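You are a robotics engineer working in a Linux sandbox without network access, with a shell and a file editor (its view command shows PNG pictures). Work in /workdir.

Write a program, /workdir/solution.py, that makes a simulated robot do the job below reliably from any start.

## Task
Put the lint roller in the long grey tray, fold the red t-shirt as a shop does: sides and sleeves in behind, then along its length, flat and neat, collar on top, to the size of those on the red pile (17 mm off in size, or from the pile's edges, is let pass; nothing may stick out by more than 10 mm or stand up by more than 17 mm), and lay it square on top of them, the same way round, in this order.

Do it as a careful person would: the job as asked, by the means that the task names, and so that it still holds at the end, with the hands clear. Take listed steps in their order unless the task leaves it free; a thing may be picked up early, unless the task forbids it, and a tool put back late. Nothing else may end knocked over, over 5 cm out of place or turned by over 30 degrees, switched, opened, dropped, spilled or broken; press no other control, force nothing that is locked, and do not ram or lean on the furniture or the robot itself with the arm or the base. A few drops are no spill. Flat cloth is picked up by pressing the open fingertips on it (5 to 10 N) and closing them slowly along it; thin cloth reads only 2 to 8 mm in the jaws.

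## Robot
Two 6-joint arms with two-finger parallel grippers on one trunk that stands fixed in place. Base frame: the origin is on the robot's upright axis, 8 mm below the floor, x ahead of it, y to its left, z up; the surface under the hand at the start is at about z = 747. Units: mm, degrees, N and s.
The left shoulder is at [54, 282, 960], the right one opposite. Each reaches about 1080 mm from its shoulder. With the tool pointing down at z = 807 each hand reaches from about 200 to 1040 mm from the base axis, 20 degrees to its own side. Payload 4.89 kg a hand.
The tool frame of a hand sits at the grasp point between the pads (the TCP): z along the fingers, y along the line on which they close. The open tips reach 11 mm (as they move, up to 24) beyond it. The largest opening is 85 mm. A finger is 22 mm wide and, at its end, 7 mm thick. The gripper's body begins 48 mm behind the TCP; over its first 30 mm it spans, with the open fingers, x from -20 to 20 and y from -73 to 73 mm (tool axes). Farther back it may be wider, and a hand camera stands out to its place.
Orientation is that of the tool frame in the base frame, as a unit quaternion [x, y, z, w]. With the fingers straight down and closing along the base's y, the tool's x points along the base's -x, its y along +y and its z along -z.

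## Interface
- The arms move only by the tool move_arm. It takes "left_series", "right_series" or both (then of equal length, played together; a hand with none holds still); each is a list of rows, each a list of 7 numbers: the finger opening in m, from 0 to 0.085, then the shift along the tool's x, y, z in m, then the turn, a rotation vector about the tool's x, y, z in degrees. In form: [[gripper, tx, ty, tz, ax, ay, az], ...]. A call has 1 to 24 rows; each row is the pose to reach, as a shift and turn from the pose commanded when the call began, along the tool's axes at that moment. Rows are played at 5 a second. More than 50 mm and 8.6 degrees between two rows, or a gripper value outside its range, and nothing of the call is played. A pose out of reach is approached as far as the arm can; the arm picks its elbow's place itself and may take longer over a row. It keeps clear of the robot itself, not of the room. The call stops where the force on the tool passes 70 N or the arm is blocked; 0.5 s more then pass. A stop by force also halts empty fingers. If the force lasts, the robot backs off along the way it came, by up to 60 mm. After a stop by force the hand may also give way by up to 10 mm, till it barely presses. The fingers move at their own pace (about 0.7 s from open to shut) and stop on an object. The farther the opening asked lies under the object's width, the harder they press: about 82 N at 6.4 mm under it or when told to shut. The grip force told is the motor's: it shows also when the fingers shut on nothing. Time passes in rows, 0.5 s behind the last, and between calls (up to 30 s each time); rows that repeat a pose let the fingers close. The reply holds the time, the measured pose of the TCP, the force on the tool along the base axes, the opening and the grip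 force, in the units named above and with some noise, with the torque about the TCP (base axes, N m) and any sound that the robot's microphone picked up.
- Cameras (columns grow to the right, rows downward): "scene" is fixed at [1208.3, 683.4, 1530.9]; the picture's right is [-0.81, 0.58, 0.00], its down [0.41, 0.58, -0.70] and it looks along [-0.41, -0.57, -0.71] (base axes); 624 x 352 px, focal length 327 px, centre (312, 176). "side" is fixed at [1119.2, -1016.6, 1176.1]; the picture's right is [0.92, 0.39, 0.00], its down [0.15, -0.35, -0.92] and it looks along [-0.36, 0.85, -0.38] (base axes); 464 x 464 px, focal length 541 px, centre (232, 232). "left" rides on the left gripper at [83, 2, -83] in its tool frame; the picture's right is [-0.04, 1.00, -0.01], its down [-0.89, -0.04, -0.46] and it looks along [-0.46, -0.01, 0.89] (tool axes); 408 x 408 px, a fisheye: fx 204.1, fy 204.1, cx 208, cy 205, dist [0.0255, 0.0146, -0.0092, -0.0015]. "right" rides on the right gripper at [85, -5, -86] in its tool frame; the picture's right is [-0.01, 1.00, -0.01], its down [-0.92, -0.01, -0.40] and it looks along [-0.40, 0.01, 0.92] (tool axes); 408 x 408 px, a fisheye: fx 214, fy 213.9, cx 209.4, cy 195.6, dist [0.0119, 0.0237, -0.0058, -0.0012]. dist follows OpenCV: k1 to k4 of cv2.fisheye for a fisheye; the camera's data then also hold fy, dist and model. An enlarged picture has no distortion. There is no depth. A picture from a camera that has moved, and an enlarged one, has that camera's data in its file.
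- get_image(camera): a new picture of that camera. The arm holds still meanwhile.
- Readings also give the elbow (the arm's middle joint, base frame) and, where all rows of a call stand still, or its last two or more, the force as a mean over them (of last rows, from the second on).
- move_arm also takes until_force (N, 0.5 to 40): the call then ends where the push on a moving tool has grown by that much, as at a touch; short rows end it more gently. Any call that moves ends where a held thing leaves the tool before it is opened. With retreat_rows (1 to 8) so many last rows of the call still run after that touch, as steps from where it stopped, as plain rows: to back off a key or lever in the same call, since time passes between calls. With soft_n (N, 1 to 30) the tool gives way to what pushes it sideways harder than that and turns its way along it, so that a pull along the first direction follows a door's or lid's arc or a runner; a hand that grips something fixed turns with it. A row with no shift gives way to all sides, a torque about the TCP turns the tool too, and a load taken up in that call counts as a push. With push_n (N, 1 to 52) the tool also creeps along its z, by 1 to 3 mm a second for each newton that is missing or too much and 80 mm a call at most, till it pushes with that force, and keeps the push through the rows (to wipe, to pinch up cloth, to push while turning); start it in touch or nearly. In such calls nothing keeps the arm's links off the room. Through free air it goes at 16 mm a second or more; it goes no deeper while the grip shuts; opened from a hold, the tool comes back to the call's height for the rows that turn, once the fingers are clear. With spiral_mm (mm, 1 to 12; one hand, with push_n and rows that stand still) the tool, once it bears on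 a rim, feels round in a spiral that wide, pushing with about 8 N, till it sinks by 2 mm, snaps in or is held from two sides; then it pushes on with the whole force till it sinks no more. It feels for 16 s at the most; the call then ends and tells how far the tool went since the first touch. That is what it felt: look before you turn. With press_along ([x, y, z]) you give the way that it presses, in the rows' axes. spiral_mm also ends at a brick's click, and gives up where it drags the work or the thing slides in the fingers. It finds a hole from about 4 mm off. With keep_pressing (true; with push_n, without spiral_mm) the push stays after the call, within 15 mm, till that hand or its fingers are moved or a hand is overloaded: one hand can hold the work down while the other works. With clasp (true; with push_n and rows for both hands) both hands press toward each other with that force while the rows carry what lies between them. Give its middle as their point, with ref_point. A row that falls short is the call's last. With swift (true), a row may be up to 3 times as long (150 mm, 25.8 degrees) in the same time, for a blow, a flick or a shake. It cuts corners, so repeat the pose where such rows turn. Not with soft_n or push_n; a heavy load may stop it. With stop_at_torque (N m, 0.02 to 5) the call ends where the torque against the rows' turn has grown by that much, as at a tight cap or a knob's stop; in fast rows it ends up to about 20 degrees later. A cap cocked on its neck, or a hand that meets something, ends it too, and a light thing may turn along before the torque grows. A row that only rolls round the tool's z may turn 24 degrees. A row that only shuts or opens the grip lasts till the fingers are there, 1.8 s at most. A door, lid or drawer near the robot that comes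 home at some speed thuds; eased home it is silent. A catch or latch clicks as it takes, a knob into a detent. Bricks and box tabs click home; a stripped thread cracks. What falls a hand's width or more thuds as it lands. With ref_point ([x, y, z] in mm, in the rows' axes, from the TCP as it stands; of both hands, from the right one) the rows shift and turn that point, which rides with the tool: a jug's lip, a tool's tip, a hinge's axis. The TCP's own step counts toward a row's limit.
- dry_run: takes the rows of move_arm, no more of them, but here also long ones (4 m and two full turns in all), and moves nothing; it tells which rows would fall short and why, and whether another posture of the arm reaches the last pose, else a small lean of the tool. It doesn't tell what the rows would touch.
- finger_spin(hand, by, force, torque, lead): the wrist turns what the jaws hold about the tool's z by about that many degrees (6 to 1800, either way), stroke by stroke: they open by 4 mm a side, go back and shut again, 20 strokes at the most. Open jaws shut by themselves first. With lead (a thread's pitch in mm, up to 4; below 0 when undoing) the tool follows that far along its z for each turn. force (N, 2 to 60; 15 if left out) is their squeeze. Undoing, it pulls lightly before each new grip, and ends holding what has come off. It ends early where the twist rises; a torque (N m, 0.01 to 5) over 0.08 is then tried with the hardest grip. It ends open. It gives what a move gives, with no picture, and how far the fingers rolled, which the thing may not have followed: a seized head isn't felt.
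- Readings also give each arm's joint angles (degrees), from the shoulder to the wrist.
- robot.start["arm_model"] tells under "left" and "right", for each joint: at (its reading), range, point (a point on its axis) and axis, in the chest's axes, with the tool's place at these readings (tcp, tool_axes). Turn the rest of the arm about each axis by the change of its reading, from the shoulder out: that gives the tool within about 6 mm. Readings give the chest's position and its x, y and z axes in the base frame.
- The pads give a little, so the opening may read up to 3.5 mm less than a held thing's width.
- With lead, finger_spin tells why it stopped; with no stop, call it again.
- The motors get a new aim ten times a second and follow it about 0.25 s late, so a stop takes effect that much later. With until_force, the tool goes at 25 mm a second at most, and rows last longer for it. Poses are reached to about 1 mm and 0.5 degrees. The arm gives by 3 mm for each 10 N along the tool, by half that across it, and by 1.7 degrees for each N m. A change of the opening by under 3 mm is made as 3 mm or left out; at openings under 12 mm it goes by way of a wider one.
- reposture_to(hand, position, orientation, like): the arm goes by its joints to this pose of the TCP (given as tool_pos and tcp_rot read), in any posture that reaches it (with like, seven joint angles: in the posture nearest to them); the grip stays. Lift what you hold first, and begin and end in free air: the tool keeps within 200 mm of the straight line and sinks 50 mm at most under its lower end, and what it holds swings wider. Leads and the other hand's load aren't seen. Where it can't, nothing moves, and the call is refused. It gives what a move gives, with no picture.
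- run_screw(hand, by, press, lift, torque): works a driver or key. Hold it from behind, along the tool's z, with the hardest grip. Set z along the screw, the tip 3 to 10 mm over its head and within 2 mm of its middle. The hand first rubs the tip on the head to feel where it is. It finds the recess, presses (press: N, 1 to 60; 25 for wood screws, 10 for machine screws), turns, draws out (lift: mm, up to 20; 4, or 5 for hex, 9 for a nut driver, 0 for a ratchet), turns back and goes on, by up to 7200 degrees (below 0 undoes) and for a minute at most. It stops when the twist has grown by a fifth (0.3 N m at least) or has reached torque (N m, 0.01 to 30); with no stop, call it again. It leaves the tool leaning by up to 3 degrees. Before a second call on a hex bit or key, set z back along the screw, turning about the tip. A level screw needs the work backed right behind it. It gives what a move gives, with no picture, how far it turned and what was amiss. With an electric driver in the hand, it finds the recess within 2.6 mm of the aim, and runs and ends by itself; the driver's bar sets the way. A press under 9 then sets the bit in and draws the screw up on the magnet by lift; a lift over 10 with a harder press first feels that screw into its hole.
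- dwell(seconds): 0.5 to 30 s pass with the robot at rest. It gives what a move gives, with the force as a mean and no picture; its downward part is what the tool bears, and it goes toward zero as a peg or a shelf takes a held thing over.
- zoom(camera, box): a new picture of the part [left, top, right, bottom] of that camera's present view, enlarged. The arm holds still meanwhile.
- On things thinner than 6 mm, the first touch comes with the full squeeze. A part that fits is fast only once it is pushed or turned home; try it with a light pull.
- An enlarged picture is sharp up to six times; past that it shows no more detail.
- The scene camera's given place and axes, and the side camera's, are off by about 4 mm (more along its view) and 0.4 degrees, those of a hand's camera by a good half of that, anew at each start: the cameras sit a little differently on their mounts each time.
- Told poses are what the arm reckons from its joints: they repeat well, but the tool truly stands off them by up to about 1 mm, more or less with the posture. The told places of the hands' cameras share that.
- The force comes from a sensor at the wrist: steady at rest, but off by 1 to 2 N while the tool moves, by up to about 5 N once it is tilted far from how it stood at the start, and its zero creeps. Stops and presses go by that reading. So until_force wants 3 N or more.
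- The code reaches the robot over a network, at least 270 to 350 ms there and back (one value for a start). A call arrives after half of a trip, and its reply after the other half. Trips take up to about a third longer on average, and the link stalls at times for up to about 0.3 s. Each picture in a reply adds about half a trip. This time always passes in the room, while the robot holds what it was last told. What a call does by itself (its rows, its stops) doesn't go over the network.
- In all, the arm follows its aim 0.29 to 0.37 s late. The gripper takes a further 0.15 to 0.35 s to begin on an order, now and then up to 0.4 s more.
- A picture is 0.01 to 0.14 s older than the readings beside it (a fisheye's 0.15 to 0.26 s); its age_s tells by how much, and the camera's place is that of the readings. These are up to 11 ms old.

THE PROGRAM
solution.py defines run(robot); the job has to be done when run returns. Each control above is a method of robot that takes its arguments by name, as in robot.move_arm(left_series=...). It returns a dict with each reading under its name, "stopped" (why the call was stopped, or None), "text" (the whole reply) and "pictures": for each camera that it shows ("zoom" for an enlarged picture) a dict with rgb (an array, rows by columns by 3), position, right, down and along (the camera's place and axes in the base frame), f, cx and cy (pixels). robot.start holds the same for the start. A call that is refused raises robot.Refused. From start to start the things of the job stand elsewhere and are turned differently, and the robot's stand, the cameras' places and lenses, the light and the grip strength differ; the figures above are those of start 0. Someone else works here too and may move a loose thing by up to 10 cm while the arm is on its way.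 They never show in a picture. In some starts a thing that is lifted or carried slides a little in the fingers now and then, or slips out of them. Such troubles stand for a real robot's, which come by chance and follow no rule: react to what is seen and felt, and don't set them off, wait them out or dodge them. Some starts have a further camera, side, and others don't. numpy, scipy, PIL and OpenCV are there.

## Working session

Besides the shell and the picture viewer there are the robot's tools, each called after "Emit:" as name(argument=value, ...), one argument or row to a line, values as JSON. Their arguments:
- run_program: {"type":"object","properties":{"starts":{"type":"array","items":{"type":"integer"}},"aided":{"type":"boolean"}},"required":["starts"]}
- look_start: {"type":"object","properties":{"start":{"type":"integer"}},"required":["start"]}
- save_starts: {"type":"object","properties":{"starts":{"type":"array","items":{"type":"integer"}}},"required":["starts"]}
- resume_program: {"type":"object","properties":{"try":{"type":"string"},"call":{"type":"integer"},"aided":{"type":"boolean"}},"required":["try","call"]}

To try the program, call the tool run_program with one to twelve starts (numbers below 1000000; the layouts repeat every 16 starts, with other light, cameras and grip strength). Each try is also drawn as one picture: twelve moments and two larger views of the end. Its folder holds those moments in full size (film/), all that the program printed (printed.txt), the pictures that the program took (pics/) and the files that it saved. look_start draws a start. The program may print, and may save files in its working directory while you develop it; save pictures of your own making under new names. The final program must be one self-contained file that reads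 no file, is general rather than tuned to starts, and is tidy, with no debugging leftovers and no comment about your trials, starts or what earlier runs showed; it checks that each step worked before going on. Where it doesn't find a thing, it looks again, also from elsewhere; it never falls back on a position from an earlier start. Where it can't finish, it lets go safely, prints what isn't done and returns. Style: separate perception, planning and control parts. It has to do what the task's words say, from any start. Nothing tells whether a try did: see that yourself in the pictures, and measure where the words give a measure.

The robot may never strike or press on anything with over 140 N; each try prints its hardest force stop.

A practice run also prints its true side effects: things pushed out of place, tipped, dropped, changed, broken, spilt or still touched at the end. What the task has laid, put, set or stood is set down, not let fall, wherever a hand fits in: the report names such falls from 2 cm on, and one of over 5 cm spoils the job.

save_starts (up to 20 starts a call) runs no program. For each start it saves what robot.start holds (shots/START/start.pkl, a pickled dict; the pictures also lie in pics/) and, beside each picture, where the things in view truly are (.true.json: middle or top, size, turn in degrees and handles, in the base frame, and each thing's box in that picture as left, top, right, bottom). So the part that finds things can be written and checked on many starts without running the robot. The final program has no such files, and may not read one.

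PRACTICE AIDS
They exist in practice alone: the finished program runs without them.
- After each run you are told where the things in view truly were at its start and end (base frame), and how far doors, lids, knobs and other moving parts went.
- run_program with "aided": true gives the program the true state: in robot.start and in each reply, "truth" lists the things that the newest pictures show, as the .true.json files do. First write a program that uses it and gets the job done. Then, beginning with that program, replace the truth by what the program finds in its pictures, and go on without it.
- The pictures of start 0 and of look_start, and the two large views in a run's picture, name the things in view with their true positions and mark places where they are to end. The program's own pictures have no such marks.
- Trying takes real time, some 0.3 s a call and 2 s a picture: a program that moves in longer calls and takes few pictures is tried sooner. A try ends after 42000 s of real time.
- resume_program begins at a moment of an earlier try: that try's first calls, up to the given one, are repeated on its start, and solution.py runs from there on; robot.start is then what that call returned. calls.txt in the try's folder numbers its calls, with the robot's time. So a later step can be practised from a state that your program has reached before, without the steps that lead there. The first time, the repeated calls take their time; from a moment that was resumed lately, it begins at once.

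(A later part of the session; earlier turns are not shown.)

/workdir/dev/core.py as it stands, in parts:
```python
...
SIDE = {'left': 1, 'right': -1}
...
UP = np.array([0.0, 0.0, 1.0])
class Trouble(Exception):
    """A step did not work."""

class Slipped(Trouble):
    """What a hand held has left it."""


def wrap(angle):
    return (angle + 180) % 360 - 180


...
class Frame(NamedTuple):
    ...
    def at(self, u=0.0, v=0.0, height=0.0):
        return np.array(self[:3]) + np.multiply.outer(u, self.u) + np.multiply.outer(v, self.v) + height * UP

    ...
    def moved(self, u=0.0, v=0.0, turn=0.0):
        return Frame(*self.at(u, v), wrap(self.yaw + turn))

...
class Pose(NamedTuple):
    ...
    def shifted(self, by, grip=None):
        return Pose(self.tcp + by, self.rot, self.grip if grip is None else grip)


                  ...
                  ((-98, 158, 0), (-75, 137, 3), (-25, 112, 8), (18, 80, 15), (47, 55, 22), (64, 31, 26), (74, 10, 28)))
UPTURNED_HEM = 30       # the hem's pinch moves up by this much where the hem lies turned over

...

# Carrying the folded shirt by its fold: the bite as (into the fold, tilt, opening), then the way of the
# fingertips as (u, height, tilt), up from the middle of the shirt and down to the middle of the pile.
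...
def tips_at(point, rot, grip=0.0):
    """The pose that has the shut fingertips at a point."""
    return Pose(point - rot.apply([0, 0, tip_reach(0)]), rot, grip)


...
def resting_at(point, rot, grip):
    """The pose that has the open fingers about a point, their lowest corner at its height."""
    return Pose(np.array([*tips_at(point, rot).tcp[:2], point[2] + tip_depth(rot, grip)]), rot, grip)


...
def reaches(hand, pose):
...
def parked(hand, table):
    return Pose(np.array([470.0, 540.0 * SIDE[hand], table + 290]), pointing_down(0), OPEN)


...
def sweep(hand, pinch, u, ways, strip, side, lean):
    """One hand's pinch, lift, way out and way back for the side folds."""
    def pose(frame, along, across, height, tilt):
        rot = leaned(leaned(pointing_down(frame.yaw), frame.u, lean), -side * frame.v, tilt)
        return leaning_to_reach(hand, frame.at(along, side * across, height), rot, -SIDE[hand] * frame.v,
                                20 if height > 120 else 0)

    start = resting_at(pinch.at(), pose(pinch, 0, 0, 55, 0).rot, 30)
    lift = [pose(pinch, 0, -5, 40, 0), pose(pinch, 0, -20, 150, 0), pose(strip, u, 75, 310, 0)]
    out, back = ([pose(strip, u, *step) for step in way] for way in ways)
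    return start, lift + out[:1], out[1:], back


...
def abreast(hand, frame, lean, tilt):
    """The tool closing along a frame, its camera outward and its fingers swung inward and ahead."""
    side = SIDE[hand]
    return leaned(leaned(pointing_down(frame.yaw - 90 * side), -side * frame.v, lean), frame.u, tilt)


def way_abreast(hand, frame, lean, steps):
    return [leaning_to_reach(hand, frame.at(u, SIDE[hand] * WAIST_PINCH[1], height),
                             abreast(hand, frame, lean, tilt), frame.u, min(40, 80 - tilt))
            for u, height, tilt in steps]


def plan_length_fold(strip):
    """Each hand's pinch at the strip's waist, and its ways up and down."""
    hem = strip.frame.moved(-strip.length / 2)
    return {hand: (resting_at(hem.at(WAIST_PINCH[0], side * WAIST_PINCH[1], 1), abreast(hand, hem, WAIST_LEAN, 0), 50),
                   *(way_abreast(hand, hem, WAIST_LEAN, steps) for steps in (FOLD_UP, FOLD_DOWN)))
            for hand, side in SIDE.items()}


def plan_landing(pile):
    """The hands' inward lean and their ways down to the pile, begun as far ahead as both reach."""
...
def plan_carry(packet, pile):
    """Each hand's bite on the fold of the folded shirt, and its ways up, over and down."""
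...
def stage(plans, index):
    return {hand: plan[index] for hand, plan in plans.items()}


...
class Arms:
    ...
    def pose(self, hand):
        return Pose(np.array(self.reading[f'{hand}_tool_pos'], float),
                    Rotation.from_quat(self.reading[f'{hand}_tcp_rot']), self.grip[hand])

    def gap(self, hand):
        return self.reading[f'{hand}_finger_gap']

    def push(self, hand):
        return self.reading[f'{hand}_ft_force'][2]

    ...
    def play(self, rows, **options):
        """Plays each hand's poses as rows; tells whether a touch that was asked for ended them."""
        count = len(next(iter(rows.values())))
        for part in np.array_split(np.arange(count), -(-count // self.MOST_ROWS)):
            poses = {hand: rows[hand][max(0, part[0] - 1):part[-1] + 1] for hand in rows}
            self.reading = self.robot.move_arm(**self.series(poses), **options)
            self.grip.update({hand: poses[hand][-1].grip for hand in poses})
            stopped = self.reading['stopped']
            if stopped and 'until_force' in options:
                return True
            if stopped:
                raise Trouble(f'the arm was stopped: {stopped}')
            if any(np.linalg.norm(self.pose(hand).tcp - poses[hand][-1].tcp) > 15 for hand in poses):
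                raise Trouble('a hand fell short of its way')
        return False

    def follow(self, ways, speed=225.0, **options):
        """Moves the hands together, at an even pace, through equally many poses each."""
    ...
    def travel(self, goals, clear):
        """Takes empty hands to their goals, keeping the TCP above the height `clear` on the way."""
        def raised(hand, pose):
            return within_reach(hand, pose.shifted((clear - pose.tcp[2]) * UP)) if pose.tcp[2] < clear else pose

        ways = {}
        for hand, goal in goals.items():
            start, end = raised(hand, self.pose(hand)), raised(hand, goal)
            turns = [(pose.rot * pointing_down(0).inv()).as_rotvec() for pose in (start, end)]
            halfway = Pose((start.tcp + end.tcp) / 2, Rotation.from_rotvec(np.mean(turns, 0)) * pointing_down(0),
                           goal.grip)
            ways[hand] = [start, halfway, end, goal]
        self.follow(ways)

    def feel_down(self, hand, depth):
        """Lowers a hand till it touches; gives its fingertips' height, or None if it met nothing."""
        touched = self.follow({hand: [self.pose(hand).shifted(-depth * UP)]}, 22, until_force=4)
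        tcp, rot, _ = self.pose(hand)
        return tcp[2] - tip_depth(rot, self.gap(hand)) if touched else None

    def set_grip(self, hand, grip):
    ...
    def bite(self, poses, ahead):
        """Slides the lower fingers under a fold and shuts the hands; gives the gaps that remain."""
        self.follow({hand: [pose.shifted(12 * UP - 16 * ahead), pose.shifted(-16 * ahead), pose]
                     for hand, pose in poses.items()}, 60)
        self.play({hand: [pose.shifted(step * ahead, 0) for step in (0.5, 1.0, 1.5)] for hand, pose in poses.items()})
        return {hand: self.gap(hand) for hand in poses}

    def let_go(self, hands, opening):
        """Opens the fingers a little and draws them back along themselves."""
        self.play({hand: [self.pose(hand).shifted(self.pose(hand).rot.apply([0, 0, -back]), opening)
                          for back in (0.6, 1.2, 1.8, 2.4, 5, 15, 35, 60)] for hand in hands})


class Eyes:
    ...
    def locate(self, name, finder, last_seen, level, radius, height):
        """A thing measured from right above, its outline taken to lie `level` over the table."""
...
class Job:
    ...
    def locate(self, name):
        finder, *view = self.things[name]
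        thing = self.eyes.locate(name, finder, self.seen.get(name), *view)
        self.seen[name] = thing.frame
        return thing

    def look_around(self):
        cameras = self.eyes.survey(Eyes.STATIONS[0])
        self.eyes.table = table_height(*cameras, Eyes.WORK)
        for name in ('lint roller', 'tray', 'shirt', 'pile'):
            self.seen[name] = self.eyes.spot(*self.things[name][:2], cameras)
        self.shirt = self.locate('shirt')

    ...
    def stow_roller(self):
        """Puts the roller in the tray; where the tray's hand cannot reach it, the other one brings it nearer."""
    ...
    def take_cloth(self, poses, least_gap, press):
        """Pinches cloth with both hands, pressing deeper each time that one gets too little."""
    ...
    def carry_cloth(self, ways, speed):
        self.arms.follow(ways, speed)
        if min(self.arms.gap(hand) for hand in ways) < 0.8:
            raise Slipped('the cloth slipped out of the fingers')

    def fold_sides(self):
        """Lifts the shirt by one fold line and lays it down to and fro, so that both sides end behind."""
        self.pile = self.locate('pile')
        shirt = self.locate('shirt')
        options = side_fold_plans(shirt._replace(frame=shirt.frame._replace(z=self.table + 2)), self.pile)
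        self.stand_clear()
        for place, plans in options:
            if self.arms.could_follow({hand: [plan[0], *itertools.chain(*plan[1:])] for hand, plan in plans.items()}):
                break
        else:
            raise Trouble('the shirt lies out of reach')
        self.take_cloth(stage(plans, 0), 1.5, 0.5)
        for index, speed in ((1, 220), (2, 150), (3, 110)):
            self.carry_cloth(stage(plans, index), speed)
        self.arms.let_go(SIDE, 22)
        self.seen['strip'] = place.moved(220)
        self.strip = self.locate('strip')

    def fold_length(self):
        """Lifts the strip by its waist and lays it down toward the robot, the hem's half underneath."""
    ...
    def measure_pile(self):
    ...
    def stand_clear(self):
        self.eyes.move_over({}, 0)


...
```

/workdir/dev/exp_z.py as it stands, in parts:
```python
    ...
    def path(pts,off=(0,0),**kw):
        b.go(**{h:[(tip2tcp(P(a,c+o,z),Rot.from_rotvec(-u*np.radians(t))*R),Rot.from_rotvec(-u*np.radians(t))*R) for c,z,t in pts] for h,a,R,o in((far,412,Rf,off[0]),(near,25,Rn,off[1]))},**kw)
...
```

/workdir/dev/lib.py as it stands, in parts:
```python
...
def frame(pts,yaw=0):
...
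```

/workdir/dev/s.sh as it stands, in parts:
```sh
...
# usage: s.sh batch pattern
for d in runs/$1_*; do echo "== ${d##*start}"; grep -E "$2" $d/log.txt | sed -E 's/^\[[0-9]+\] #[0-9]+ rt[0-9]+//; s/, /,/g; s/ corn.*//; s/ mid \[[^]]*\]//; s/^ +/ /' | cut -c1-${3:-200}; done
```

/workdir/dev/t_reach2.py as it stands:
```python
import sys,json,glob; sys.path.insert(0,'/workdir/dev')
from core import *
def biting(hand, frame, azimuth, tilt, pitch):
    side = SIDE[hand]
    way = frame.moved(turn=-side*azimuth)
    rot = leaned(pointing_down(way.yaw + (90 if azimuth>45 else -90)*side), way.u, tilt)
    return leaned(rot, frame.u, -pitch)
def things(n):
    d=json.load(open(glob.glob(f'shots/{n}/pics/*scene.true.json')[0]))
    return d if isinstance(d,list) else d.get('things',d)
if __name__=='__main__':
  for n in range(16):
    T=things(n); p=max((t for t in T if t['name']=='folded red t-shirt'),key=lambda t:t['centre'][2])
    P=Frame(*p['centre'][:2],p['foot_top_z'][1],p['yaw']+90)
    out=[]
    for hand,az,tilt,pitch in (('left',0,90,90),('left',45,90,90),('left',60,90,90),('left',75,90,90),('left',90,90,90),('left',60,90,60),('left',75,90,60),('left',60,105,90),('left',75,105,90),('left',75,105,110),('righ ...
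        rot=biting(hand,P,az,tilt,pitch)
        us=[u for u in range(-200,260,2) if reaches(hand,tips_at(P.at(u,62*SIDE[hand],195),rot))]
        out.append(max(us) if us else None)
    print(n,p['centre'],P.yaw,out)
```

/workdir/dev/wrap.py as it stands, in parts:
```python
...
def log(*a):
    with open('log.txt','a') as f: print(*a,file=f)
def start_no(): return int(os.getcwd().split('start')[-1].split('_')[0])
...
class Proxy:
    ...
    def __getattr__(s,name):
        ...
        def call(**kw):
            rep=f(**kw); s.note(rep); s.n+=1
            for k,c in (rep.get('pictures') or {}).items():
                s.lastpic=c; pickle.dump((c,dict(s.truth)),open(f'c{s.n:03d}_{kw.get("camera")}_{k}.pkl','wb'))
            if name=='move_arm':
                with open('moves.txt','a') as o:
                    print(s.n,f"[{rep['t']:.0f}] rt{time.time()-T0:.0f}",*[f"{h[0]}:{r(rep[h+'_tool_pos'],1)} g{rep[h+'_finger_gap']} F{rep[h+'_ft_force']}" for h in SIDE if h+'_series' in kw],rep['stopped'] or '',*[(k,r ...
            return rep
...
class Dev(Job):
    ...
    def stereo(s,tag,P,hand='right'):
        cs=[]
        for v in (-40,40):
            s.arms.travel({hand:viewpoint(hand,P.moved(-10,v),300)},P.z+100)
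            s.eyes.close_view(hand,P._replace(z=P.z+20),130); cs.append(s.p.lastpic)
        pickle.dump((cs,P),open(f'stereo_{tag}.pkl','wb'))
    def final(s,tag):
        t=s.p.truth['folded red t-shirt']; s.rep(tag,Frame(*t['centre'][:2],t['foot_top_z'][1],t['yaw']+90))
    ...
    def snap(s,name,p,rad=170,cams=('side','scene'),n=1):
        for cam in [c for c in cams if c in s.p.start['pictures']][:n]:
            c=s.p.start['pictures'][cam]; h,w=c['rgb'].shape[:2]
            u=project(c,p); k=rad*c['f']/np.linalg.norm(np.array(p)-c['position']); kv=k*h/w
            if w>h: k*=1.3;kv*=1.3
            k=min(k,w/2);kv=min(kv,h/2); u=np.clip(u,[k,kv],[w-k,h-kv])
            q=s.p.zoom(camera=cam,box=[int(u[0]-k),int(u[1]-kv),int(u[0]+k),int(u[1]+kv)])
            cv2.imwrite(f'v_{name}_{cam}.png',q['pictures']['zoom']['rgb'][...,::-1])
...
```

```bash
cd /workdir; cp dev/core.py dev/core_013.py; python3 - <<'E'
import re
s=open('dev/core.py').read()
def rep(a,b):
    global s
    assert s.count(a)==1,(s.count(a),a)
    s=s.replace(a,b)
rep('''class Slipped(Trouble):
    """What a hand held has left it."""
''','''class Slipped(Trouble):
    """What a hand held has left it."""


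class FellShort(Trouble):
    """An arm could not follow its way."""
''')
rep('''    """One hand's pinch, lift, way out and way back for the side folds."""''','''    """One hand's pinch, lift, way out, way back and way off the cloth for the side folds."""''')
rep('''    out, back = ([pose(strip, u, *step) for step in way] for way in ways)
    return start, lift + out[:1], out[1:], back
''','''    out, back, off = ([pose(strip, u, *step) for step in way] for way in (*ways, SWEEP_OFF))
    return start, lift + out[:1], out[1:], back, off
''')
rep('''UPTURNED_HEM = 30 ''','''SWEEP_OFF = ((82, 22, 28), (95, 60, 15), (95, 110, 0))
UPTURNED_HEM = 30 ''')
rep('''            if stopped and 'until_force' in options:
                return True
''','''            if stopped and 'left the tool' in stopped:
                raise Slipped('what the hand held slipped out')
            if stopped and 'until_force' in options:
                return True
''')
rep('''raise Trouble('a hand fell short of its way')''','''raise FellShort('a hand fell short of its way')''')
rep('''            ways[hand] = [start, halfway, end, goal]
        self.follow(ways)
''','''            ways[hand] = [start, halfway, end, goal]
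        try:
            self.follow(ways)
        except FellShort:
            if len(goals) == 1:
                raise
            for hand in sorted(goals, key=lambda hand: -SIDE[hand] * goals[hand].tcp[1]):
                self.travel({hand: goals[hand]}, clear)
''')
rep('''    def let_go(self, hands, opening):
        """Opens the fingers a little and draws them back along themselves."""
        self.play({hand: [self.pose(hand).shifted(self.pose(hand).rot.apply([0, 0, -back]), opening)
                          for back in (0.6, 1.2, 1.8, 2.4, 5, 15, 35, 60)] for hand in hands})
''','''    def let_go(self, hands, opening, retreat=(5, 15, 35, 60)):
        """Opens the fingers a little and draws them back along themselves."""
        self.play({hand: [self.pose(hand).shifted(self.pose(hand).rot.apply([0, 0, -back]), opening)
                          for back in (0.6, 1.2, 1.8, 2.4, *retreat)] for hand in hands})
''')
rep('''        self.arms.let_go(SIDE, 22)
''','''        self.arms.let_go(SIDE, 22, ())
        self.arms.follow({hand: [pose._replace(grip=22) for pose in way] for hand, way in stage(plans, 4).items()}, 100)
''')
open('dev/core.py','w').write(s)
s=open('dev/wrap.py').read()
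rep('''rep['stopped'] or '',''','''rep['stopped'] or '',[l[:300] for l in rep['text'].split('\\n') if 'short' in l] or '',''')
rep('''            if name=='move_arm':''','''            if name=='dry_run' and 'short' in rep['text']: log(' dry',rep['text'][:260].replace('\\n',' '))
            if name=='move_arm':''')
open('dev/wrap.py','w').write(s)
E
cat > solution.py <<'E'
import sys; sys.path.insert(0,'/workdir/dev')
from wrap import *
from t_reach2 import biting
VAR={244:'iron',246:'iron',251:'A',249:'A',252:('neg',-20),240:('neg',0),253:('neg',-35),242:('std',-25),245:('std',0),248:'corner',254:'corner',247:'corner'}
def rehang(j,hang_tilt):
    A=j.arms; K=j.packet.frame; L=j.packet.length
    st={h:resting_at(K.at(30-L/2,s*58,0.5),abreast(h,K,12,50),50) for h,s in SIDE.items()}
    A.travel({h:p.shifted(45*UP-20*K.u) for h,p in st.items()},j.table+80)
    log(' bite',A.bite(st,K.u),'hang tilt',hang_tilt)
    t=hang_tilt
    W=lambda steps:{h:way_abreast(h,K,12,steps) for h in SIDE}
    j.carry_cloth(W(((-75,50,40),(-45,110,(40+t)/2),(10,170,t+8),(50,210,t),(90,212,t),(88,200,t))),150)
    j.snap(f'hang{j.k}',K.at(60,0,110),200); j.rep('hang',K)
    j.carry_cloth(W(((63,184,t),(13,158,t),(-45,103,(t+38)/2),(-73,48,30),(-84,15,38))),120)
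    A.let_go(SIDE,30); j.packet=j.locate('folded shirt')
def iron(j,F,us,vs,depth,lift=28):
    A=j.arms
    R={h:abreast(h,F,8,0) for h in vs}
    A.travel({h:resting_at(F.at(us[0],vs[h],45),R[h],6) for h in vs},F.z+80)
    for u in us:
        A.play({h:[resting_at(F.at(u,vs[h],z),R[h],6) for z in (lift,8,-depth,-depth-.3)] for h in vs}); f=[A.push(h) for h in vs]
        A.play({h:[resting_at(F.at(u,vs[h],lift),R[h],6)] for h in vs})
    log(' iron force',f)
@guarded
def run(robot):
    N=start_no(); var=VAR[N]; log('VAR',var)
    j=Dev(robot); A=j.arms; j.look_around(); j.stow_roller(); log('table felt',j.table)
    j.measure_pile(); pile=j.pile; P=pile.frame
    j.fold_sides(); j.pile=pile; core.WAIST_PINCH=(208,58)
    near=lambda K:'left' if K.y>0 else 'right'
    if var=='iron':
        S=j.strip.frame; w=j.strip.width/2; M=S.moved(100)
        j.stereo('s0',M,near(M))
        iron(j,S,np.arange(0,201,22.),{'left':w-3,'right':-w+10},1 if N==244 else 6)
        j.stand_clear(); j.stereo('s1',M,near(M)); j.strip=j.locate('strip')
    if var=='A':
        lean,landing=plan_landing(P); core.WAIST_LEAN=lean
        plans=plan_length_fold(j.strip._replace(frame=j.strip.frame._replace(z=j.table+2)))
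        j.take_cloth(stage(plans,0),3,1); j.carry_cloth(stage(plans,1),150)
        plans={h:(None,way_abreast(h,j.strip.frame,lean,[(110,297,65)]),landing[h][:1],landing[h][1:]) for h in SIDE}
    else:
        if var[0]=='neg':
            t=var[1]; core.FOLD_UP=((225,45,t/3),(260,130,t),(300,205,t),(330,205,t))
            core.FOLD_DOWN=((255,192,t),(190,165,t),(125,105,(t+30)/2),(93,48,22),(80,15,30))
        j.fold_length(); K=j.packet.frame
        if var[0] in('neg','std'):
            j.stereo('k',K,near(K))
            rehang(j,var[1]); rehang(j,-30 if var[1]==0 else 25); K=j.packet.frame; j.stereo('k2',K,near(K)); return
        core.FOLD_BITE=(30,50,50)
        if var=='iron':
            j.stereo('k',K,near(K)); plans=plan_carry(j.packet,pile); ahead={h:K.u for h in SIDE}
        else:
            az={'left':60,'right':{248:0,254:30,247:60}[N]}; plans={}; ahead={}
            for h,s in SIDE.items():
                def way(F,steps):
                    out=[]
                    for u,z,tau,ph in steps:
                        while not reaches(h,p:=tips_at(F.at(u,60*s,z),biting(h,F,az[h],tau,ph))) and ph>0: ph-=3
                        out.append(p); log('   ',h,u,z,tau,ph)
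                    return out
                ahead[h]=K.moved(turn=-s*az[h]).u
                plans[h]=(resting_at(K.at(30-j.packet.length/2,60*s,.5),biting(h,K,az[h],50,0),50),
                    way(K,((-75,50,60,15),(-45,110,75,45),(10,170,85,70),(40,215,90,85),(40,P.z-K.z+230,90,90))),way(P,((92,230,90,90),)),
                    way(P,((88,200,90,90),(63,184,90,90),(13,158,90,85),(-45,103,80,55),(-73,48,70,25),(-84,13,62,5))))
        st=stage(plans,0); j.stand_clear()
        A.travel({h:p.shifted(45*UP-20*ahead[h]) for h,p in st.items()},j.table+80)
        A.follow({h:[p.shifted(12*UP-20*ahead[h]),p.shifted(-20*ahead[h]),p] for h,p in st.items()},60)
        A.play({h:[p.shifted(k*ahead[h],0) for k in (.5,1,1.5)] for h,p in st.items()})
        log(' bite',[A.gap(h) for h in SIDE],[A.push(h) for h in SIDE]); j.snap('bite',K.at(-50,0,20),150)
    j.carry_cloth(stage(plans,1),150); j.carry_cloth(stage(plans,2),180)
    j.snap('hang',P.at(60,0,110),220); j.rep('hang',P)
    j.carry_cloth(stage(plans,3),120); log(' gaps',[A.gap(h) for h in SIDE])
    j.snap('down',P.at(0,0,10),170); j.rep('down',P)
    A.let_go(SIDE,30); A.travel({'left':parked('left',j.table)},j.table+170)
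    j.seen['stack']=P; j.locate('stack'); j.final('END'); j.stereo('p',P); j.snap('end',P.at(),150)
E
python3 -c "
import sys; sys.path.insert(0,'dev'); import solution"
```

```text
(no output)
```

Emit:
run_program(
  starts=[240,242,244,245,246,247,248,249,251,252,253,254],
  aided=true,
)

```text
start 240: the program ran to its end; ended at 296 s after 134 calls; force stops 0; side effects: none; picture: runs/014_start240/film.png
truly, at the start (base frame, mm): lint roller middle [896.0, 390.0, 771.0], turned -151.0 degrees; roller tray top [903.0, -479.0, 751.0], turned -93.0 degrees; red t-shirt middle [781.0, -27.0, 750.0], its own corners (two of the hem, then the upper outer ends) [[545.0, 134.0, 749.0], [554.0, -199.0, 750.0], [902.0, -276.0, 750.0], [889.0, 229.0, 750.0]], the middle of its top edge [984.0, -21.0, 749.0], 100% lying open; folded red t-shirt middle [673.0, -428.0, 799.0], turned -92.0 degrees; folded red t-shirt middle [672.0, -429.0, 778.0], turned -91.0 degrees; folded red t-shirt middle [678.0, -437.0, 757.0], turned -94.0 degrees
truly, at the end (base frame, mm): lint roller middle [904.0, -484.0, 774.0], turned 177.0 degrees; roller tray top [903.0, -478.0, 751.0], turned -93.0 degrees; red t-shirt middle [684.0, 40.0, 761.0], its own corners (two of the hem, then the upper outer ends) [[769.0, 77.0, 753.0], [720.0, -52.0, 752.0], [741.0, 26.0, 748.0], [756.0, 4.0, 755.0]], the middle of its top edge [805.0, 46.0, 749.0], 28% lying open; folded red t-shirt middle [674.0, -428.0, 799.0], turned -92.0 degrees; folded red t-shirt middle [672.0, -429.0, 778.0], turned -91.0 degrees; folded red t-shirt middle [678.0, -437.0, 757.0], turned -94.0 degrees

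start 242: the program ran to its end; ended at 231 s after 107 calls; force stops 0; side effects: none; picture: runs/014_start242/film.png
truly, at the start (base frame, mm): lint roller middle [849.0, 359.0, 757.0], turned 35.0 degrees; roller tray top [836.0, -448.0, 740.0], turned -103.0 degrees; red t-shirt middle [733.0, -27.0, 738.0], its own corners (two of the hem, then the upper outer ends) [[503.0, 142.0, 738.0], [500.0, -191.0, 738.0], [845.0, -281.0, 739.0], [850.0, 224.0, 739.0]], the middle of its top edge [936.0, -29.0, 737.0], 100% lying open; folded red t-shirt middle [559.0, -439.0, 788.0], turned -92.0 degrees; folded red t-shirt middle [561.0, -436.0, 767.0], turned -91.0 degrees; folded red t-shirt middle [567.0, -444.0, 746.0], turned -93.0 degrees; long grey tray middle [836.0, -448.0, 748.0], turned -103.0 degrees
truly, at the end (base frame, mm): lint roller middle [838.0, -444.0, 761.0], turned -13.0 degrees; roller tray top [837.0, -448.0, 740.0], turned -103.0 degrees; red t-shirt middle [695.0, 2.0, 750.0], its own corners (two of the hem, then the upper outer ends) [[793.0, 44.0, 739.0], [776.0, -45.0, 741.0], [742.0, 20.0, 741.0], [753.0, -22.0, 750.0]], the middle of its top edge [813.0, 4.0, 737.0], 29% lying open; folded red t-shirt middle [560.0, -439.0, 788.0], turned -92.0 degrees; folded red t-shirt middle [561.0, -436.0, 767.0], turned -91.0 degrees; folded red t-shirt middle [567.0, -444.0, 746.0], turned -93.0 degrees; child shirts carton middle [1077.0, 336.0, 837.0], turned -93.0 degrees

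start 244: the program ran to its end; ended at 150 s after 73 calls; force stops 0; side effects: none; picture: runs/014_start244/film.png
truly, at the start (base frame, mm): lint roller middle [738.0, 365.0, 757.0], turned 130.0 degrees; roller tray top [848.0, -448.0, 739.0], turned -102.0 degrees; red t-shirt middle [759.0, -25.0, 738.0], its own corners (two of the hem, then the upper outer ends) [[535.0, 152.0, 737.0], [519.0, -180.0, 738.0], [861.0, -282.0, 738.0], [885.0, 222.0, 738.0]], the middle of its top edge [961.0, -34.0, 737.0], 100% lying open; folded red t-shirt middle [589.0, -410.0, 787.0], turned -100.0 degrees; folded red t-shirt middle [587.0, -412.0, 766.0], turned -99.0 degrees; folded red t-shirt middle [592.0, -420.0, 745.0], turned -102.0 degrees; long grey tray middle [848.0, -448.0, 748.0], turned -102.0 degrees
truly, at the end (base frame, mm): lint roller middle [850.0, -450.0, 761.0], turned -11.0 degrees; roller tray top [848.0, -448.0, 739.0], turned -102.0 degrees; red t-shirt middle [765.0, 1.0, 742.0], its own corners (two of the hem, then the upper outer ends) [[539.0, 54.0, 737.0], [534.0, 19.0, 737.0], [879.0, 57.0, 736.0], [860.0, -89.0, 741.0]], the middle of its top edge [962.0, -31.0, 737.0], 50% lying open; long grey tray middle [848.0, -448.0, 748.0], turned -102.0 degrees
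EXC

start 245: the program ran to its end; ended at 206 s after 98 calls; force stops 0; side effects: none; picture: runs/014_start245/film.png
truly, at the start (base frame, mm): lint roller middle [746.0, 235.0, 751.0], turned -117.0 degrees; roller tray top [874.0, -539.0, 734.0], turned -101.0 degrees; red t-shirt middle [773.0, -73.0, 733.0], its own corners (two of the hem, then the upper outer ends) [[543.0, 96.0, 732.0], [539.0, -237.0, 733.0], [885.0, -326.0, 733.0], [890.0, 179.0, 733.0]], the middle of its top edge [975.0, -75.0, 732.0], 100% lying open; folded red t-shirt middle [614.0, -380.0, 782.0], turned -94.0 degrees; folded red t-shirt middle [616.0, -379.0, 761.0], turned -93.0 degrees; folded red t-shirt middle [619.0, -387.0, 740.0], turned -95.0 degrees; long grey tray middle [874.0, -539.0, 742.0], turned -101.0 degrees
truly, at the end (base frame, mm): lint roller middle [868.0, -540.0, 755.0], turned 168.0 degrees; roller tray top [874.0, -539.0, 734.0], turned -101.0 degrees; red t-shirt middle [717.0, 22.0, 747.0], its own corners (two of the hem, then the upper outer ends) [[751.0, 153.0, 742.0], [757.0, -70.0, 742.0], [746.0, 48.0, 733.0], [782.0, -20.0, 738.0]], the middle of its top edge [857.0, 31.0, 732.0], 33% lying open; folded red t-shirt middle [614.0, -380.0, 782.0], turned -94.0 degrees; folded red t-shirt middle [616.0, -379.0, 761.0], turned -93.0 degrees; folded red t-shirt middle [619.0, -387.0, 740.0], turned -95.0 degrees; child shirts carton middle [1117.0, 290.0, 827.0], turned -93.0 degrees

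start 246: the program ran to its end; ended at 228 s after 116 calls; force stops 0; side effects: none; picture: runs/014_start246/film.png
truly, at the start (base frame, mm): lint roller middle [723.0, 353.0, 754.0], turned -93.0 degrees; roller tray top [872.0, -389.0, 737.0], turned -68.0 degrees; red t-shirt middle [752.0, 50.0, 737.0], its own corners (two of the hem, then the upper outer ends) [[513.0, 192.0, 735.0], [539.0, -139.0, 735.0], [853.0, -97.0, 748.0], [852.0, 304.0, 736.0]], the middle of its top edge [956.0, 57.0, 735.0], 96% lying open; folded red t-shirt middle [646.0, -310.0, 785.0], turned -93.0 degrees; folded red t-shirt middle [644.0, -312.0, 764.0], turned -91.0 degrees; folded red t-shirt middle [650.0, -320.0, 743.0], turned -94.0 degrees; long grey tray middle [872.0, -389.0, 745.0], turned -68.0 degrees
truly, at the end (base frame, mm): lint roller middle [874.0, -390.0, 758.0], turned -157.0 degrees; roller tray top [872.0, -389.0, 737.0], turned -68.0 degrees; red t-shirt middle [771.0, 15.0, 740.0], its own corners (two of the hem, then the upper outer ends) [[538.0, 47.0, 735.0], [548.0, 11.0, 735.0], [883.0, 89.0, 734.0], [865.0, -51.0, 739.0]], the middle of its top edge [968.0, 11.0, 735.0], 50% lying open; long grey tray middle [872.0, -389.0, 745.0], turned -68.0 degrees; folded red t-shirt middle [646.0, -311.0, 785.0], turned -93.0 degrees; folded red t-shirt middle [644.0, -312.0, 764.0], turned -91.0 degrees; folded red t-shirt middle [650.0, -320.0, 743.0], turned -94.0 degrees; child shirts carton middle [1053.0, 470.0, 836.0], turned -91.0 degrees; child shirts carton middle [1064.0, -483.0, 836.0], turned -83.0 degrees
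EXC

start 247: the program ran to its end; ended at 264 s after 117 calls; force stops 0; side effects: none; picture: runs/014_start247/film.png
truly, at the start (base frame, mm): lint roller middle [811.0, 335.0, 767.0], turned -106.0 degrees; roller tray top [861.0, -494.0, 748.0], turned -82.0 degrees; red t-shirt middle [769.0, -40.0, 747.0], its own corners (two of the hem, then the upper outer ends) [[532.0, 118.0, 746.0], [543.0, -215.0, 747.0], [893.0, -288.0, 747.0], [875.0, 216.0, 747.0]], the middle of its top edge [972.0, -33.0, 746.0], 100% lying open; folded red t-shirt middle [640.0, -398.0, 797.0], turned -94.0 degrees; folded red t-shirt middle [639.0, -399.0, 775.0], turned -92.0 degrees; folded red t-shirt middle [644.0, -407.0, 755.0], turned -95.0 degrees; long grey tray middle [861.0, -494.0, 757.0], turned -82.0 degrees
truly, at the end (base frame, mm): lint roller middle [860.0, -495.0, 770.0], turned -172.0 degrees; roller tray top [861.0, -494.0, 748.0], turned -82.0 degrees; red t-shirt middle [592.0, -393.0, 825.0], its own corners (two of the hem, then the upper outer ends) [[672.0, -368.0, 810.0], [669.0, -417.0, 809.0], [630.0, -338.0, 823.0], [642.0, -453.0, 825.0]], the middle of its top edge [713.0, -399.0, 809.0], 25% lying open; folded red t-shirt middle [640.0, -398.0, 797.0], turned -94.0 degrees; folded red t-shirt middle [639.0, -399.0, 775.0], turned -92.0 degrees; folded red t-shirt middle [644.0, -407.0, 755.0], turned -95.0 degrees; long grey tray middle [861.0, -494.0, 757.0], turned -82.0 degrees; child shirts carton middle [1023.0, -617.0, 845.0], turned -93.0 degrees

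start 248: the program ran to its end; ended at 219 s after 100 calls; force stops 0; side effects: none; picture: runs/014_start248/film.png
truly, at the start (base frame, mm): lint roller middle [711.0, 377.0, 765.0], turned -70.0 degrees; roller tray top [940.0, -331.0, 748.0], turned -83.0 degrees; red t-shirt middle [769.0, 39.0, 747.0], its own corners (two of the hem, then the upper outer ends) [[516.0, 172.0, 746.0], [567.0, -158.0, 747.0], [923.0, -187.0, 746.0], [865.0, 287.0, 745.0]], the middle of its top edge [958.0, 65.0, 762.0], 100% lying open; folded red t-shirt middle [685.0, -410.0, 796.0], turned -93.0 degrees; folded red t-shirt middle [684.0, -416.0, 775.0], turned -92.0 degrees; folded red t-shirt middle [690.0, -424.0, 754.0], turned -95.0 degrees
truly, at the end (base frame, mm): lint roller middle [940.0, -338.0, 769.0], turned -173.0 degrees; roller tray top [941.0, -331.0, 748.0], turned -83.0 degrees; red t-shirt middle [651.0, -406.0, 824.0], its own corners (two of the hem, then the upper outer ends) [[707.0, -396.0, 808.0], [711.0, -459.0, 812.0], [717.0, -368.0, 812.0], [685.0, -459.0, 818.0]], the middle of its top edge [787.0, -407.0, 809.0], 29% lying open; folded red t-shirt middle [685.0, -411.0, 796.0], turned -93.0 degrees; folded red t-shirt middle [684.0, -416.0, 775.0], turned -92.0 degrees; folded red t-shirt middle [690.0, -424.0, 754.0], turned -95.0 degrees; long grey tray middle [941.0, -331.0, 757.0], turned -83.0 degrees; child shirts carton middle [1124.0, -473.0, 839.0], turned -89.0 degrees

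start 249: the program ran to its end; ended at 183 s after 91 calls; force stops 0; side effects: none; picture: runs/014_start249/film.png
truly, at the start (base frame, mm): lint roller middle [704.0, 385.0, 760.0], turned 137.0 degrees; roller tray top [847.0, -425.0, 742.0], turned -103.0 degrees; red t-shirt middle [766.0, -12.0, 742.0], its own corners (two of the hem, then the upper outer ends) [[719.0, 66.0, 757.0], [524.0, -167.0, 743.0], [869.0, -264.0, 741.0], [877.0, 241.0, 741.0]], the middle of its top edge [961.0, -13.0, 740.0], 94% lying open; folded red t-shirt middle [583.0, -360.0, 790.0], turned -93.0 degrees; folded red t-shirt middle [584.0, -358.0, 769.0], turned -91.0 degrees; folded red t-shirt middle [589.0, -365.0, 748.0], turned -94.0 degrees; long grey tray middle [847.0, -425.0, 751.0], turned -103.0 degrees
truly, at the end (base frame, mm): lint roller middle [846.0, -418.0, 764.0], turned -13.0 degrees; roller tray top [847.0, -425.0, 742.0], turned -103.0 degrees; red t-shirt middle [766.0, -12.0, 742.0], its own corners (two of the hem, then the upper outer ends) [[719.0, 65.0, 757.0], [524.0, -167.0, 741.0], [869.0, -264.0, 740.0], [877.0, 241.0, 740.0]], the middle of its top edge [961.0, -13.0, 740.0], 94% lying open; folded red t-shirt middle [583.0, -360.0, 790.0], turned -93.0 degrees; folded red t-shirt middle [584.0, -358.0, 769.0], turned -91.0 degrees; folded red t-shirt middle [589.0, -365.0, 748.0], turned -94.0 degrees; long grey tray middle [847.0, -425.0, 751.0], turned -103.0 degrees
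EXC

start 251: the program ran to its end; ended at 189 s after 90 calls; force stops 0; side effects: none; picture: runs/014_start251/film.png
truly, at the start (base frame, mm): lint roller middle [897.0, 307.0, 763.0], turned -114.0 degrees; roller tray top [939.0, -487.0, 746.0], turned -108.0 degrees; red t-shirt middle [789.0, -55.0, 744.0], its own corners (two of the hem, then the upper outer ends) [[550.0, 101.0, 744.0], [565.0, -231.0, 744.0], [915.0, -302.0, 745.0], [892.0, 202.0, 745.0]], the middle of its top edge [992.0, -46.0, 744.0], 100% lying open; folded red t-shirt middle [659.0, -476.0, 794.0], turned -99.0 degrees; folded red t-shirt middle [658.0, -481.0, 773.0], turned -97.0 degrees; folded red t-shirt middle [663.0, -489.0, 752.0], turned -100.0 degrees
truly, at the end (base frame, mm): lint roller middle [936.0, -486.0, 767.0], turned 162.0 degrees; roller tray top [939.0, -487.0, 746.0], turned -108.0 degrees; red t-shirt middle [646.0, -479.0, 818.0], its own corners (two of the hem, then the upper outer ends) [[758.0, -420.0, 816.0], [730.0, -531.0, 814.0], [704.0, -463.0, 809.0], [701.0, -519.0, 819.0]], the middle of its top edge [756.0, -502.0, 806.0], 28% lying open; folded red t-shirt middle [659.0, -477.0, 794.0], turned -99.0 degrees; folded red t-shirt middle [657.0, -482.0, 773.0], turned -98.0 degrees; folded red t-shirt middle [662.0, -491.0, 752.0], turned -101.0 degrees; long grey tray middle [939.0, -487.0, 754.0], turned -108.0 degrees; child shirts carton middle [1096.0, -603.0, 839.0], turned -91.0 degrees

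start 252: the program ran to its end; ended at 238 s after 114 calls; force stops 0; side effects: none; picture: runs/014_start252/film.png
truly, at the start (base frame, mm): lint roller middle [671.0, 373.0, 765.0], turned 26.0 degrees; roller tray top [898.0, -414.0, 747.0], turned -110.0 degrees; red t-shirt middle [763.0, 28.0, 746.0], its own corners (two of the hem, then the upper outer ends) [[518.0, 169.0, 745.0], [552.0, -163.0, 745.0], [910.0, -200.0, 745.0], [860.0, 280.0, 745.0]], the middle of its top edge [952.0, 61.0, 745.0], 100% lying open; folded red t-shirt middle [648.0, -343.0, 795.0], turned -95.0 degrees; folded red t-shirt middle [646.0, -347.0, 774.0], turned -94.0 degrees; folded red t-shirt middle [652.0, -355.0, 753.0], turned -96.0 degrees; long grey tray middle [898.0, -414.0, 755.0], turned -110.0 degrees
truly, at the end (base frame, mm): lint roller middle [899.0, -410.0, 768.0], turned -20.0 degrees; roller tray top [898.0, -414.0, 747.0], turned -110.0 degrees; red t-shirt middle [674.0, -17.0, 758.0], its own corners (two of the hem, then the upper outer ends) [[734.0, 68.0, 748.0], [748.0, -126.0, 748.0], [738.0, -6.0, 744.0], [713.0, -14.0, 748.0]], the middle of its top edge [801.0, -31.0, 746.0], 32% lying open; folded red t-shirt middle [648.0, -343.0, 795.0], turned -95.0 degrees; folded red t-shirt middle [646.0, -347.0, 774.0], turned -94.0 degrees; folded red t-shirt middle [652.0, -355.0, 753.0], turned -96.0 degrees

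start 253: the program ran to its end; ended at 304 s after 142 calls; force stops 0; side effects: none; picture: runs/014_start253/film.png
truly, at the start (base frame, mm): lint roller middle [689.0, 454.0, 768.0], turned -66.0 degrees; roller tray top [880.0, -363.0, 751.0], turned -114.0 degrees; red t-shirt middle [765.0, 54.0, 749.0], its own corners (two of the hem, then the upper outer ends) [[520.0, 200.0, 749.0], [549.0, -132.0, 749.0], [902.0, -187.0, 750.0], [858.0, 315.0, 750.0]], the middle of its top edge [967.0, 72.0, 748.0], 100% lying open; folded red t-shirt middle [627.0, -375.0, 799.0], turned -91.0 degrees; folded red t-shirt middle [626.0, -376.0, 778.0], turned -90.0 degrees; folded red t-shirt middle [632.0, -384.0, 757.0], turned -92.0 degrees
truly, at the end (base frame, mm): lint roller middle [872.0, -365.0, 772.0], turned 156.0 degrees; roller tray top [880.0, -363.0, 751.0], turned -114.0 degrees; red t-shirt middle [680.0, 27.0, 761.0], its own corners (two of the hem, then the upper outer ends) [[734.0, 139.0, 758.0], [742.0, -62.0, 748.0], [730.0, 22.0, 750.0], [754.0, 27.0, 748.0]], the middle of its top edge [801.0, 10.0, 749.0], 31% lying open; folded red t-shirt middle [628.0, -375.0, 799.0], turned -91.0 degrees; folded red t-shirt middle [626.0, -376.0, 778.0], turned -90.0 degrees; folded red t-shirt middle [632.0, -384.0, 757.0], turned -92.0 degrees

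start 254: the program ran to its end; ended at 350 s after 184 calls; force stops 0; side effects: none; picture: runs/014_start254/film.png
truly, at the start (base frame, mm): lint roller middle [796.0, 436.0, 772.0], turned -153.0 degrees; roller tray top [856.0, -381.0, 753.0], turned -86.0 degrees; red t-shirt middle [793.0, 48.0, 752.0], its own corners (two of the hem, then the upper outer ends) [[560.0, 213.0, 751.0], [562.0, -120.0, 752.0], [909.0, -203.0, 752.0], [905.0, 301.0, 752.0]], the middle of its top edge [995.0, 50.0, 751.0], 100% lying open; folded red t-shirt middle [626.0, -388.0, 801.0], turned -94.0 degrees; folded red t-shirt middle [626.0, -388.0, 780.0], turned -93.0 degrees; folded red t-shirt middle [630.0, -395.0, 759.0], turned -96.0 degrees; long grey tray middle [856.0, -381.0, 762.0], turned -86.0 degrees
truly, at the end (base frame, mm): lint roller middle [852.0, -378.0, 776.0], turned -177.0 degrees; roller tray top [857.0, -382.0, 753.0], turned -86.0 degrees; red t-shirt middle [592.0, -381.0, 828.0], its own corners (two of the hem, then the upper outer ends) [[650.0, -348.0, 814.0], [626.0, -438.0, 816.0], [623.0, -368.0, 813.0], [651.0, -431.0, 821.0]], the middle of its top edge [728.0, -389.0, 813.0], 30% lying open; folded red t-shirt middle [626.0, -388.0, 801.0], turned -94.0 degrees; folded red t-shirt middle [626.0, -388.0, 780.0], turned -93.0 degrees; folded red t-shirt middle [630.0, -395.0, 759.0], turned -96.0 degrees; long grey tray middle [857.0, -382.0, 762.0], turned -86.0 degrees; child shirts carton middle [1072.0, -521.0, 846.0], turned -95.0 degrees
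```

```bash
cd /workdir; for s in 240 242 245 252 253 247 248 254 251; do echo == $s; grep -E "VAR|widths|^ bite|pinch|folded shirt|END" runs/014_start$s/log.txt | sed -E 's/^\[[0-9]+\] #[0-9]+ rt[0-9]+//; s/, /,/g; s/ corn.*//; s/ mid \[[^]]*\]//; s/^ +/ /; s/folded shirt own/own/' | cut -c1-150; done; for s in 244 246 249; do echo == $s; grep -E " dry" runs/014_start$s/log.txt | head -3; tail -n 12 runs/014_start$s/log.txt | grep -v '\^' | cut -c1-160; tail -n 2 runs/014_start$s/moves.txt | cut -c1-500; done
```

```text
== 240
VAR ('neg',0)
 pinch {'right': 2.8,'left': 2.8}
 widths [179,179,178,178,177,177,176,175,175,174,172,170,170,170,169,169,168] out 2
 pinch {'left': 6.3,'right': 6.3}
 folded shirt [716.1,46.7,747.3,1.7] 238 175
 widths [173,175,171,173,178,180,182,175] out 4
 own [[65,32,2],[55,-35,5],[29,-8,5],[41,-58,17]] neck [108,6,2] top 37
 bite {'left': 5.6,'right': 5.9} hang tilt 0
 folded shirt [714.8,44.7,747.3,-0.4] 225 185
 widths [168,177,177,184,188,196,201] out 10
 own [[74,48,2],[52,-58,5],[34,-17,2],[52,-42,9]] neck [103,4,2] top 42
 bite {'left': 5.9,'right': 6.6} hang tilt -30
 folded shirt [706.8,40.4,747.3,0.3] 219 196
 widths [173,184,190,205,195,196,203] out 11
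 own [[62,36,6],[13,-92,5],[34,-15,1],[49,-37,8]] neck [98,5,2] top 47
== 242
VAR ('std',-25)
 pinch {'right': 4.1,'left': 2.7}
 widths [176,176,175,174,175,176,175,176,175,173,174,172,172,172,171,172] out 1
 pinch {'left': 6.8,'right': 6.8}
 folded shirt [727.4,8.4,735.9,-0.0] 228 188
 widths [173,175,179,185,189,195,198,198] out 5
 own [[86,38,7],[80,-34,7],[44,38,8],[37,-46,20]] neck [105,6,1] top 37
 bite {'left': 6.8,'right': 6.5} hang tilt -25
 folded shirt [719.8,6.9,735.9,-1.0] 229 195
 widths [181,181,183,191,197,204,205,202] out 5
 own [[73,43,6],[67,-42,4],[37,29,5],[37,-40,16]] neck [104,5,1] top 46
 bite {'left': 6.8,'right': 6.5} hang tilt 25
 folded shirt [710.3,3.5,735.9,-2.3] 226 202
 widths [179,179,189,200,207,214,214] out 6
 own [[81,44,3],[68,-46,5],[31,18,5],[44,-24,14]] neck [103,5,1] top 45
== 245
VAR ('std',0)
 pinch {'right': 4.0,'left': 3.2}
 widths [180,179,179,179,178,179,178,178,177,175,173,172,172,170,170,169] out 2
 pinch {'left': 6.7,'right': 6.4}
 folded shirt [765.3,25.4,730.3,0.9] 231 192
 widths [183,179,182,190,195,200,202,196] out 5
 own [[81,57,2],[63,-44,8],[23,34,6],[32,-66,21]] neck [108,-2,2] top 43
 bite {'left': 6.7,'right': 6.4} hang tilt 0
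 folded shirt [758.0,26.4,730.3,1.9] 231 191
 widths [185,184,183,193,204,210,210,182] out 15
 own [[70,74,2],[46,-39,5],[6,26,5],[33,-60,19]] neck [109,-2,2] top 51
 bite {'left': 7.7,'right': 6.7} hang tilt -30
 folded shirt [745.5,27.9,730.3,-1.5] 241 197
 widths [184,190,206,228,236,197,194,187] out 32
 own [[2,125,12],[14,-98,12],[0,20,3],[38,-47,8]] neck [111,6,2] top 58
== 252
VAR ('neg',-20)
 pinch {'left': 3.8,'right': 3.5}
 widths [185,185,185,184,184,184,185,184,183,182,178,177,176,174,174,172,169] out 3
 pinch {'left': 7.3,'right': 6.3}
 folded shirt [701.6,-11.3,743.6,1.9] 234 191
 widths [182,186,187,188,194,200,197,193] out 5
 own [[57,78,6],[80,-68,7],[35,57,14],[29,-9,5]] neck [110,-6,1] top 43
 bite {'left': 8.0,'right': 5.9} hang tilt -20
 folded shirt [688.3,-14.3,743.6,-3.9] 243 205
 widths [176,189,190,197,211,209,208,210] out 9
 own [[25,101,12],[79,-80,1],[42,48,10],[24,6,2]] neck [115,-7,1] top 49
 bite {'left': 6.3,'right': 3.5} hang tilt 25
 folded shirt [687.5,-21.1,743.6,-7.1] 241 206
 widths [176,186,193,200,211,219,222,226] out 12
 own [[35,94,4],[73,-97,4],[48,21,0],[24,10,4]] neck [114,4,2] top 51
== 253
VAR ('neg',-35)
 pinch {'right': 3.2,'left': 2.3}
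 widths [178,177,177,178,177,177,174,173,173,172,172,170,170,170,170,168] out 4
 pinch {'left': 4.9,'right': 5.2}
 folded shirt [706.9,25.9,746.9,1.7] 219 196
 widths [172,173,181,193,200,207,208] out 6
 own [[79,91,5],[66,-63,5],[30,12,5],[45,-44,12]] neck [103,-13,1] top 40
 bite {'left': 4.1,'right': 5.2} hang tilt -35
 folded shirt [698.0,25.0,746.9,-1.9] 214 205
 widths [181,181,193,205,219,224,212] out 12
 own [[51,109,9],[54,-65,5],[23,7,3],[47,-23,7]] neck [98,-15,1] top 47
 bite {'left': 4.3,'right': 5.5} hang tilt 25
 folded shirt [697.1,27.7,746.9,-5.6] 219 216
 widths [184,193,203,212,227,223,216] out 10
 own [[26,114,11],[53,-85,1],[33,-2,3],[57,5,1]] neck [105,-8,2] top 43
== 247
VAR
 pinch {'right': 4.4,'left': 3.6}
 widths [164,164,163,164,163,164,164,164,164,164,163,161,161,161,162,161] out 1
 pinch {'left': 8.0,'right': 7.6}
 folded shirt [766.4,14.5,744.6,-1.0] 221 175
 widths [169,166,168,172,176,179,182] out 4
 own [[88,30,5],[85,-19,6],[21,59,9],[30,-58,17]] neck [98,2,6] top 35
 bite [6.8,7.6] [1.0,2.8]
 widths [177,178,175,176,182,185,184,180] out 3
 END own [[30,32,3],[30,-17,2],[-14,59,16],[6,-55,18]] neck [73,4,2] top 44
== 248
VAR
 pinch {'left': 2.9,'right': 3.6}
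 widths [176,176,176,176,176,176,176,176,175,175,173,170,170,169,168,167] out 1
 pinch {'left': 6.5,'right': 6.5}
 folded shirt [775.7,-44.1,744.4,3.3] 238 182
 widths [184,181,180,180,184,185,183,179] out 2
 own [[62,17,2],[55,-38,4],[35,54,16],[15,-62,12]] neck [112,7,2] top 44
 bite [6.8,5.9] [-1.3,-2.1]
 widths [188,191,190,190,196,198,197,195] out 3
 END own [[21,16,1],[28,-47,5],[30,45,5],[3,-48,11]] neck [102,9,2] top 49
== 254
VAR
 pinch {'right': 3.7,'left': 3.7}
 widths [178,179,179,179,178,178,179,178,177,177,176,174,173,173,172,171] out 0
 pinch {'left': 8.1,'right': 7.8}
 folded shirt [784.7,58.5,749.8,1.7] 232 188
 widths [179,180,181,185,191,195,198,192] out 6
 own [[72,52,1],[54,-34,7],[22,33,5],[40,-47,20]] neck [109,8,1] top 42
 bite [7.0,6.7] [2.1,-0.5]
 widths [195,197,198,198,203,206,205,202] out 4
 END own [[21,42,2],[3,-50,4],[-4,20,1],[28,-41,9]] neck [102,6,1] top 45
== 251
VAR A
 pinch {'right': 3.2,'left': 2.9}
 widths [173,174,173,172,172,170,170,169,168,167,165,164,164,162,161,160] out 3
 pinch {'left': 6.1,'right': 5.1}
 widths [178,183,183,186,198,208,213,214] out 16
 END own [[89,72,12],[79,-42,10],[42,21,5],[48,-35,15]] neck [100,-10,2] top 43
== 244
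 dry right hand would fall short: row 16 (row 16: the arm would meet the other arm; short by 6.0 mm and 0.0 degrees; another posture of the arm reaches the last pose)
    s.arms.travel({hand:viewpoint(hand,P.moved(-10,v),300)},P.z+100)
  File "/workdir/dev/core.py", line 642, in travel
    self.follow(ways)
  File "/workdir/dev/core.py", line 627, in follow
    return self.play(rows, **options)
  File "/workdir/dev/core.py", line 611, in play
    raise FellShort('a hand fell short of its way')
core.FellShort: a hand fell short of its way

70 [148] rt793 r:[874.7, -84.3, 955.5] g85.1 F[-0.1, 0.5, -0.2]  
73 [150] rt796 r:[867.4, -67.4, 954.3] g85.1 F[0.1, -1.3, -0.5]  ['right hand out of reach, approached as far as the arm can: row 1 (row 1: the arm would meet the other arm; short by 12.0 mm and 0.0 degrees)']
== 246
    try: f(robot)
  File "solution.py", line 34, in run
    iron(j,S,np.arange(0,201,22.),{'left':w-3,'right':-w+10},1 if N==244 else 6)
  File "solution.py", line 21, in iron
    A.play({h:[resting_at(F.at(u,vs[h],z),R[h],6) for z in (lift,8,-depth,-depth-.3)] for h in vs}); f=[A.push(h) for h in vs]
  File "/workdir/dev/core.py", line 611, in play
    raise FellShort('a hand fell short of its way')
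core.FellShort: a hand fell short of its way

115 [227] rt1223 l:[915.6, 96.6, 778.9] g5.5 F[0.3, -0.2, -0.5] r:[910.8, -62.7, 777.2] g5.2 F[-0.6, 0.4, 1.3]  
116 [228] rt1224 l:[936.6, 96.5, 785.3] g5.5 F[0.6, -0.3, -0.8] r:[928.3, -64.5, 785.1] g5.2 F[0.0, 0.9, 0.1]  ['right hand out of reach, approached as far as the arm can: row 1 (row 1: joint 3 at its end (1 is at the shoulder); short by 6.0 mm and 0.0 degrees)']
== 249
    try: f(robot)
  File "solution.py", line 29, in run
    j.fold_sides(); j.pile=pile; core.WAIST_PINCH=(208,58)
  File "/workdir/dev/core.py", line 901, in fold_sides
    self.take_cloth(stage(plans, 0), 1.5, 0.5)
  File "/workdir/dev/core.py", line 883, in take_cloth
    raise Trouble('the fingers did not get hold of the cloth')
core.Trouble: the fingers did not get hold of the cloth

90 [180] rt578 l:[578.9, -89.2, 773.5] g0.0 F[-0.4, -0.6, 0.2] r:[918.9, -87.2, 773.2] g0.0 F[-0.2, 0.9, -0.3]  
91 [183] rt616 l:[566.3, -88.7, 832.1] g29.9 F[0.0, -0.7, 0.0] r:[892.8, -86.8, 827.5] g29.9 F[0.6, 0.8, -0.4]  
```

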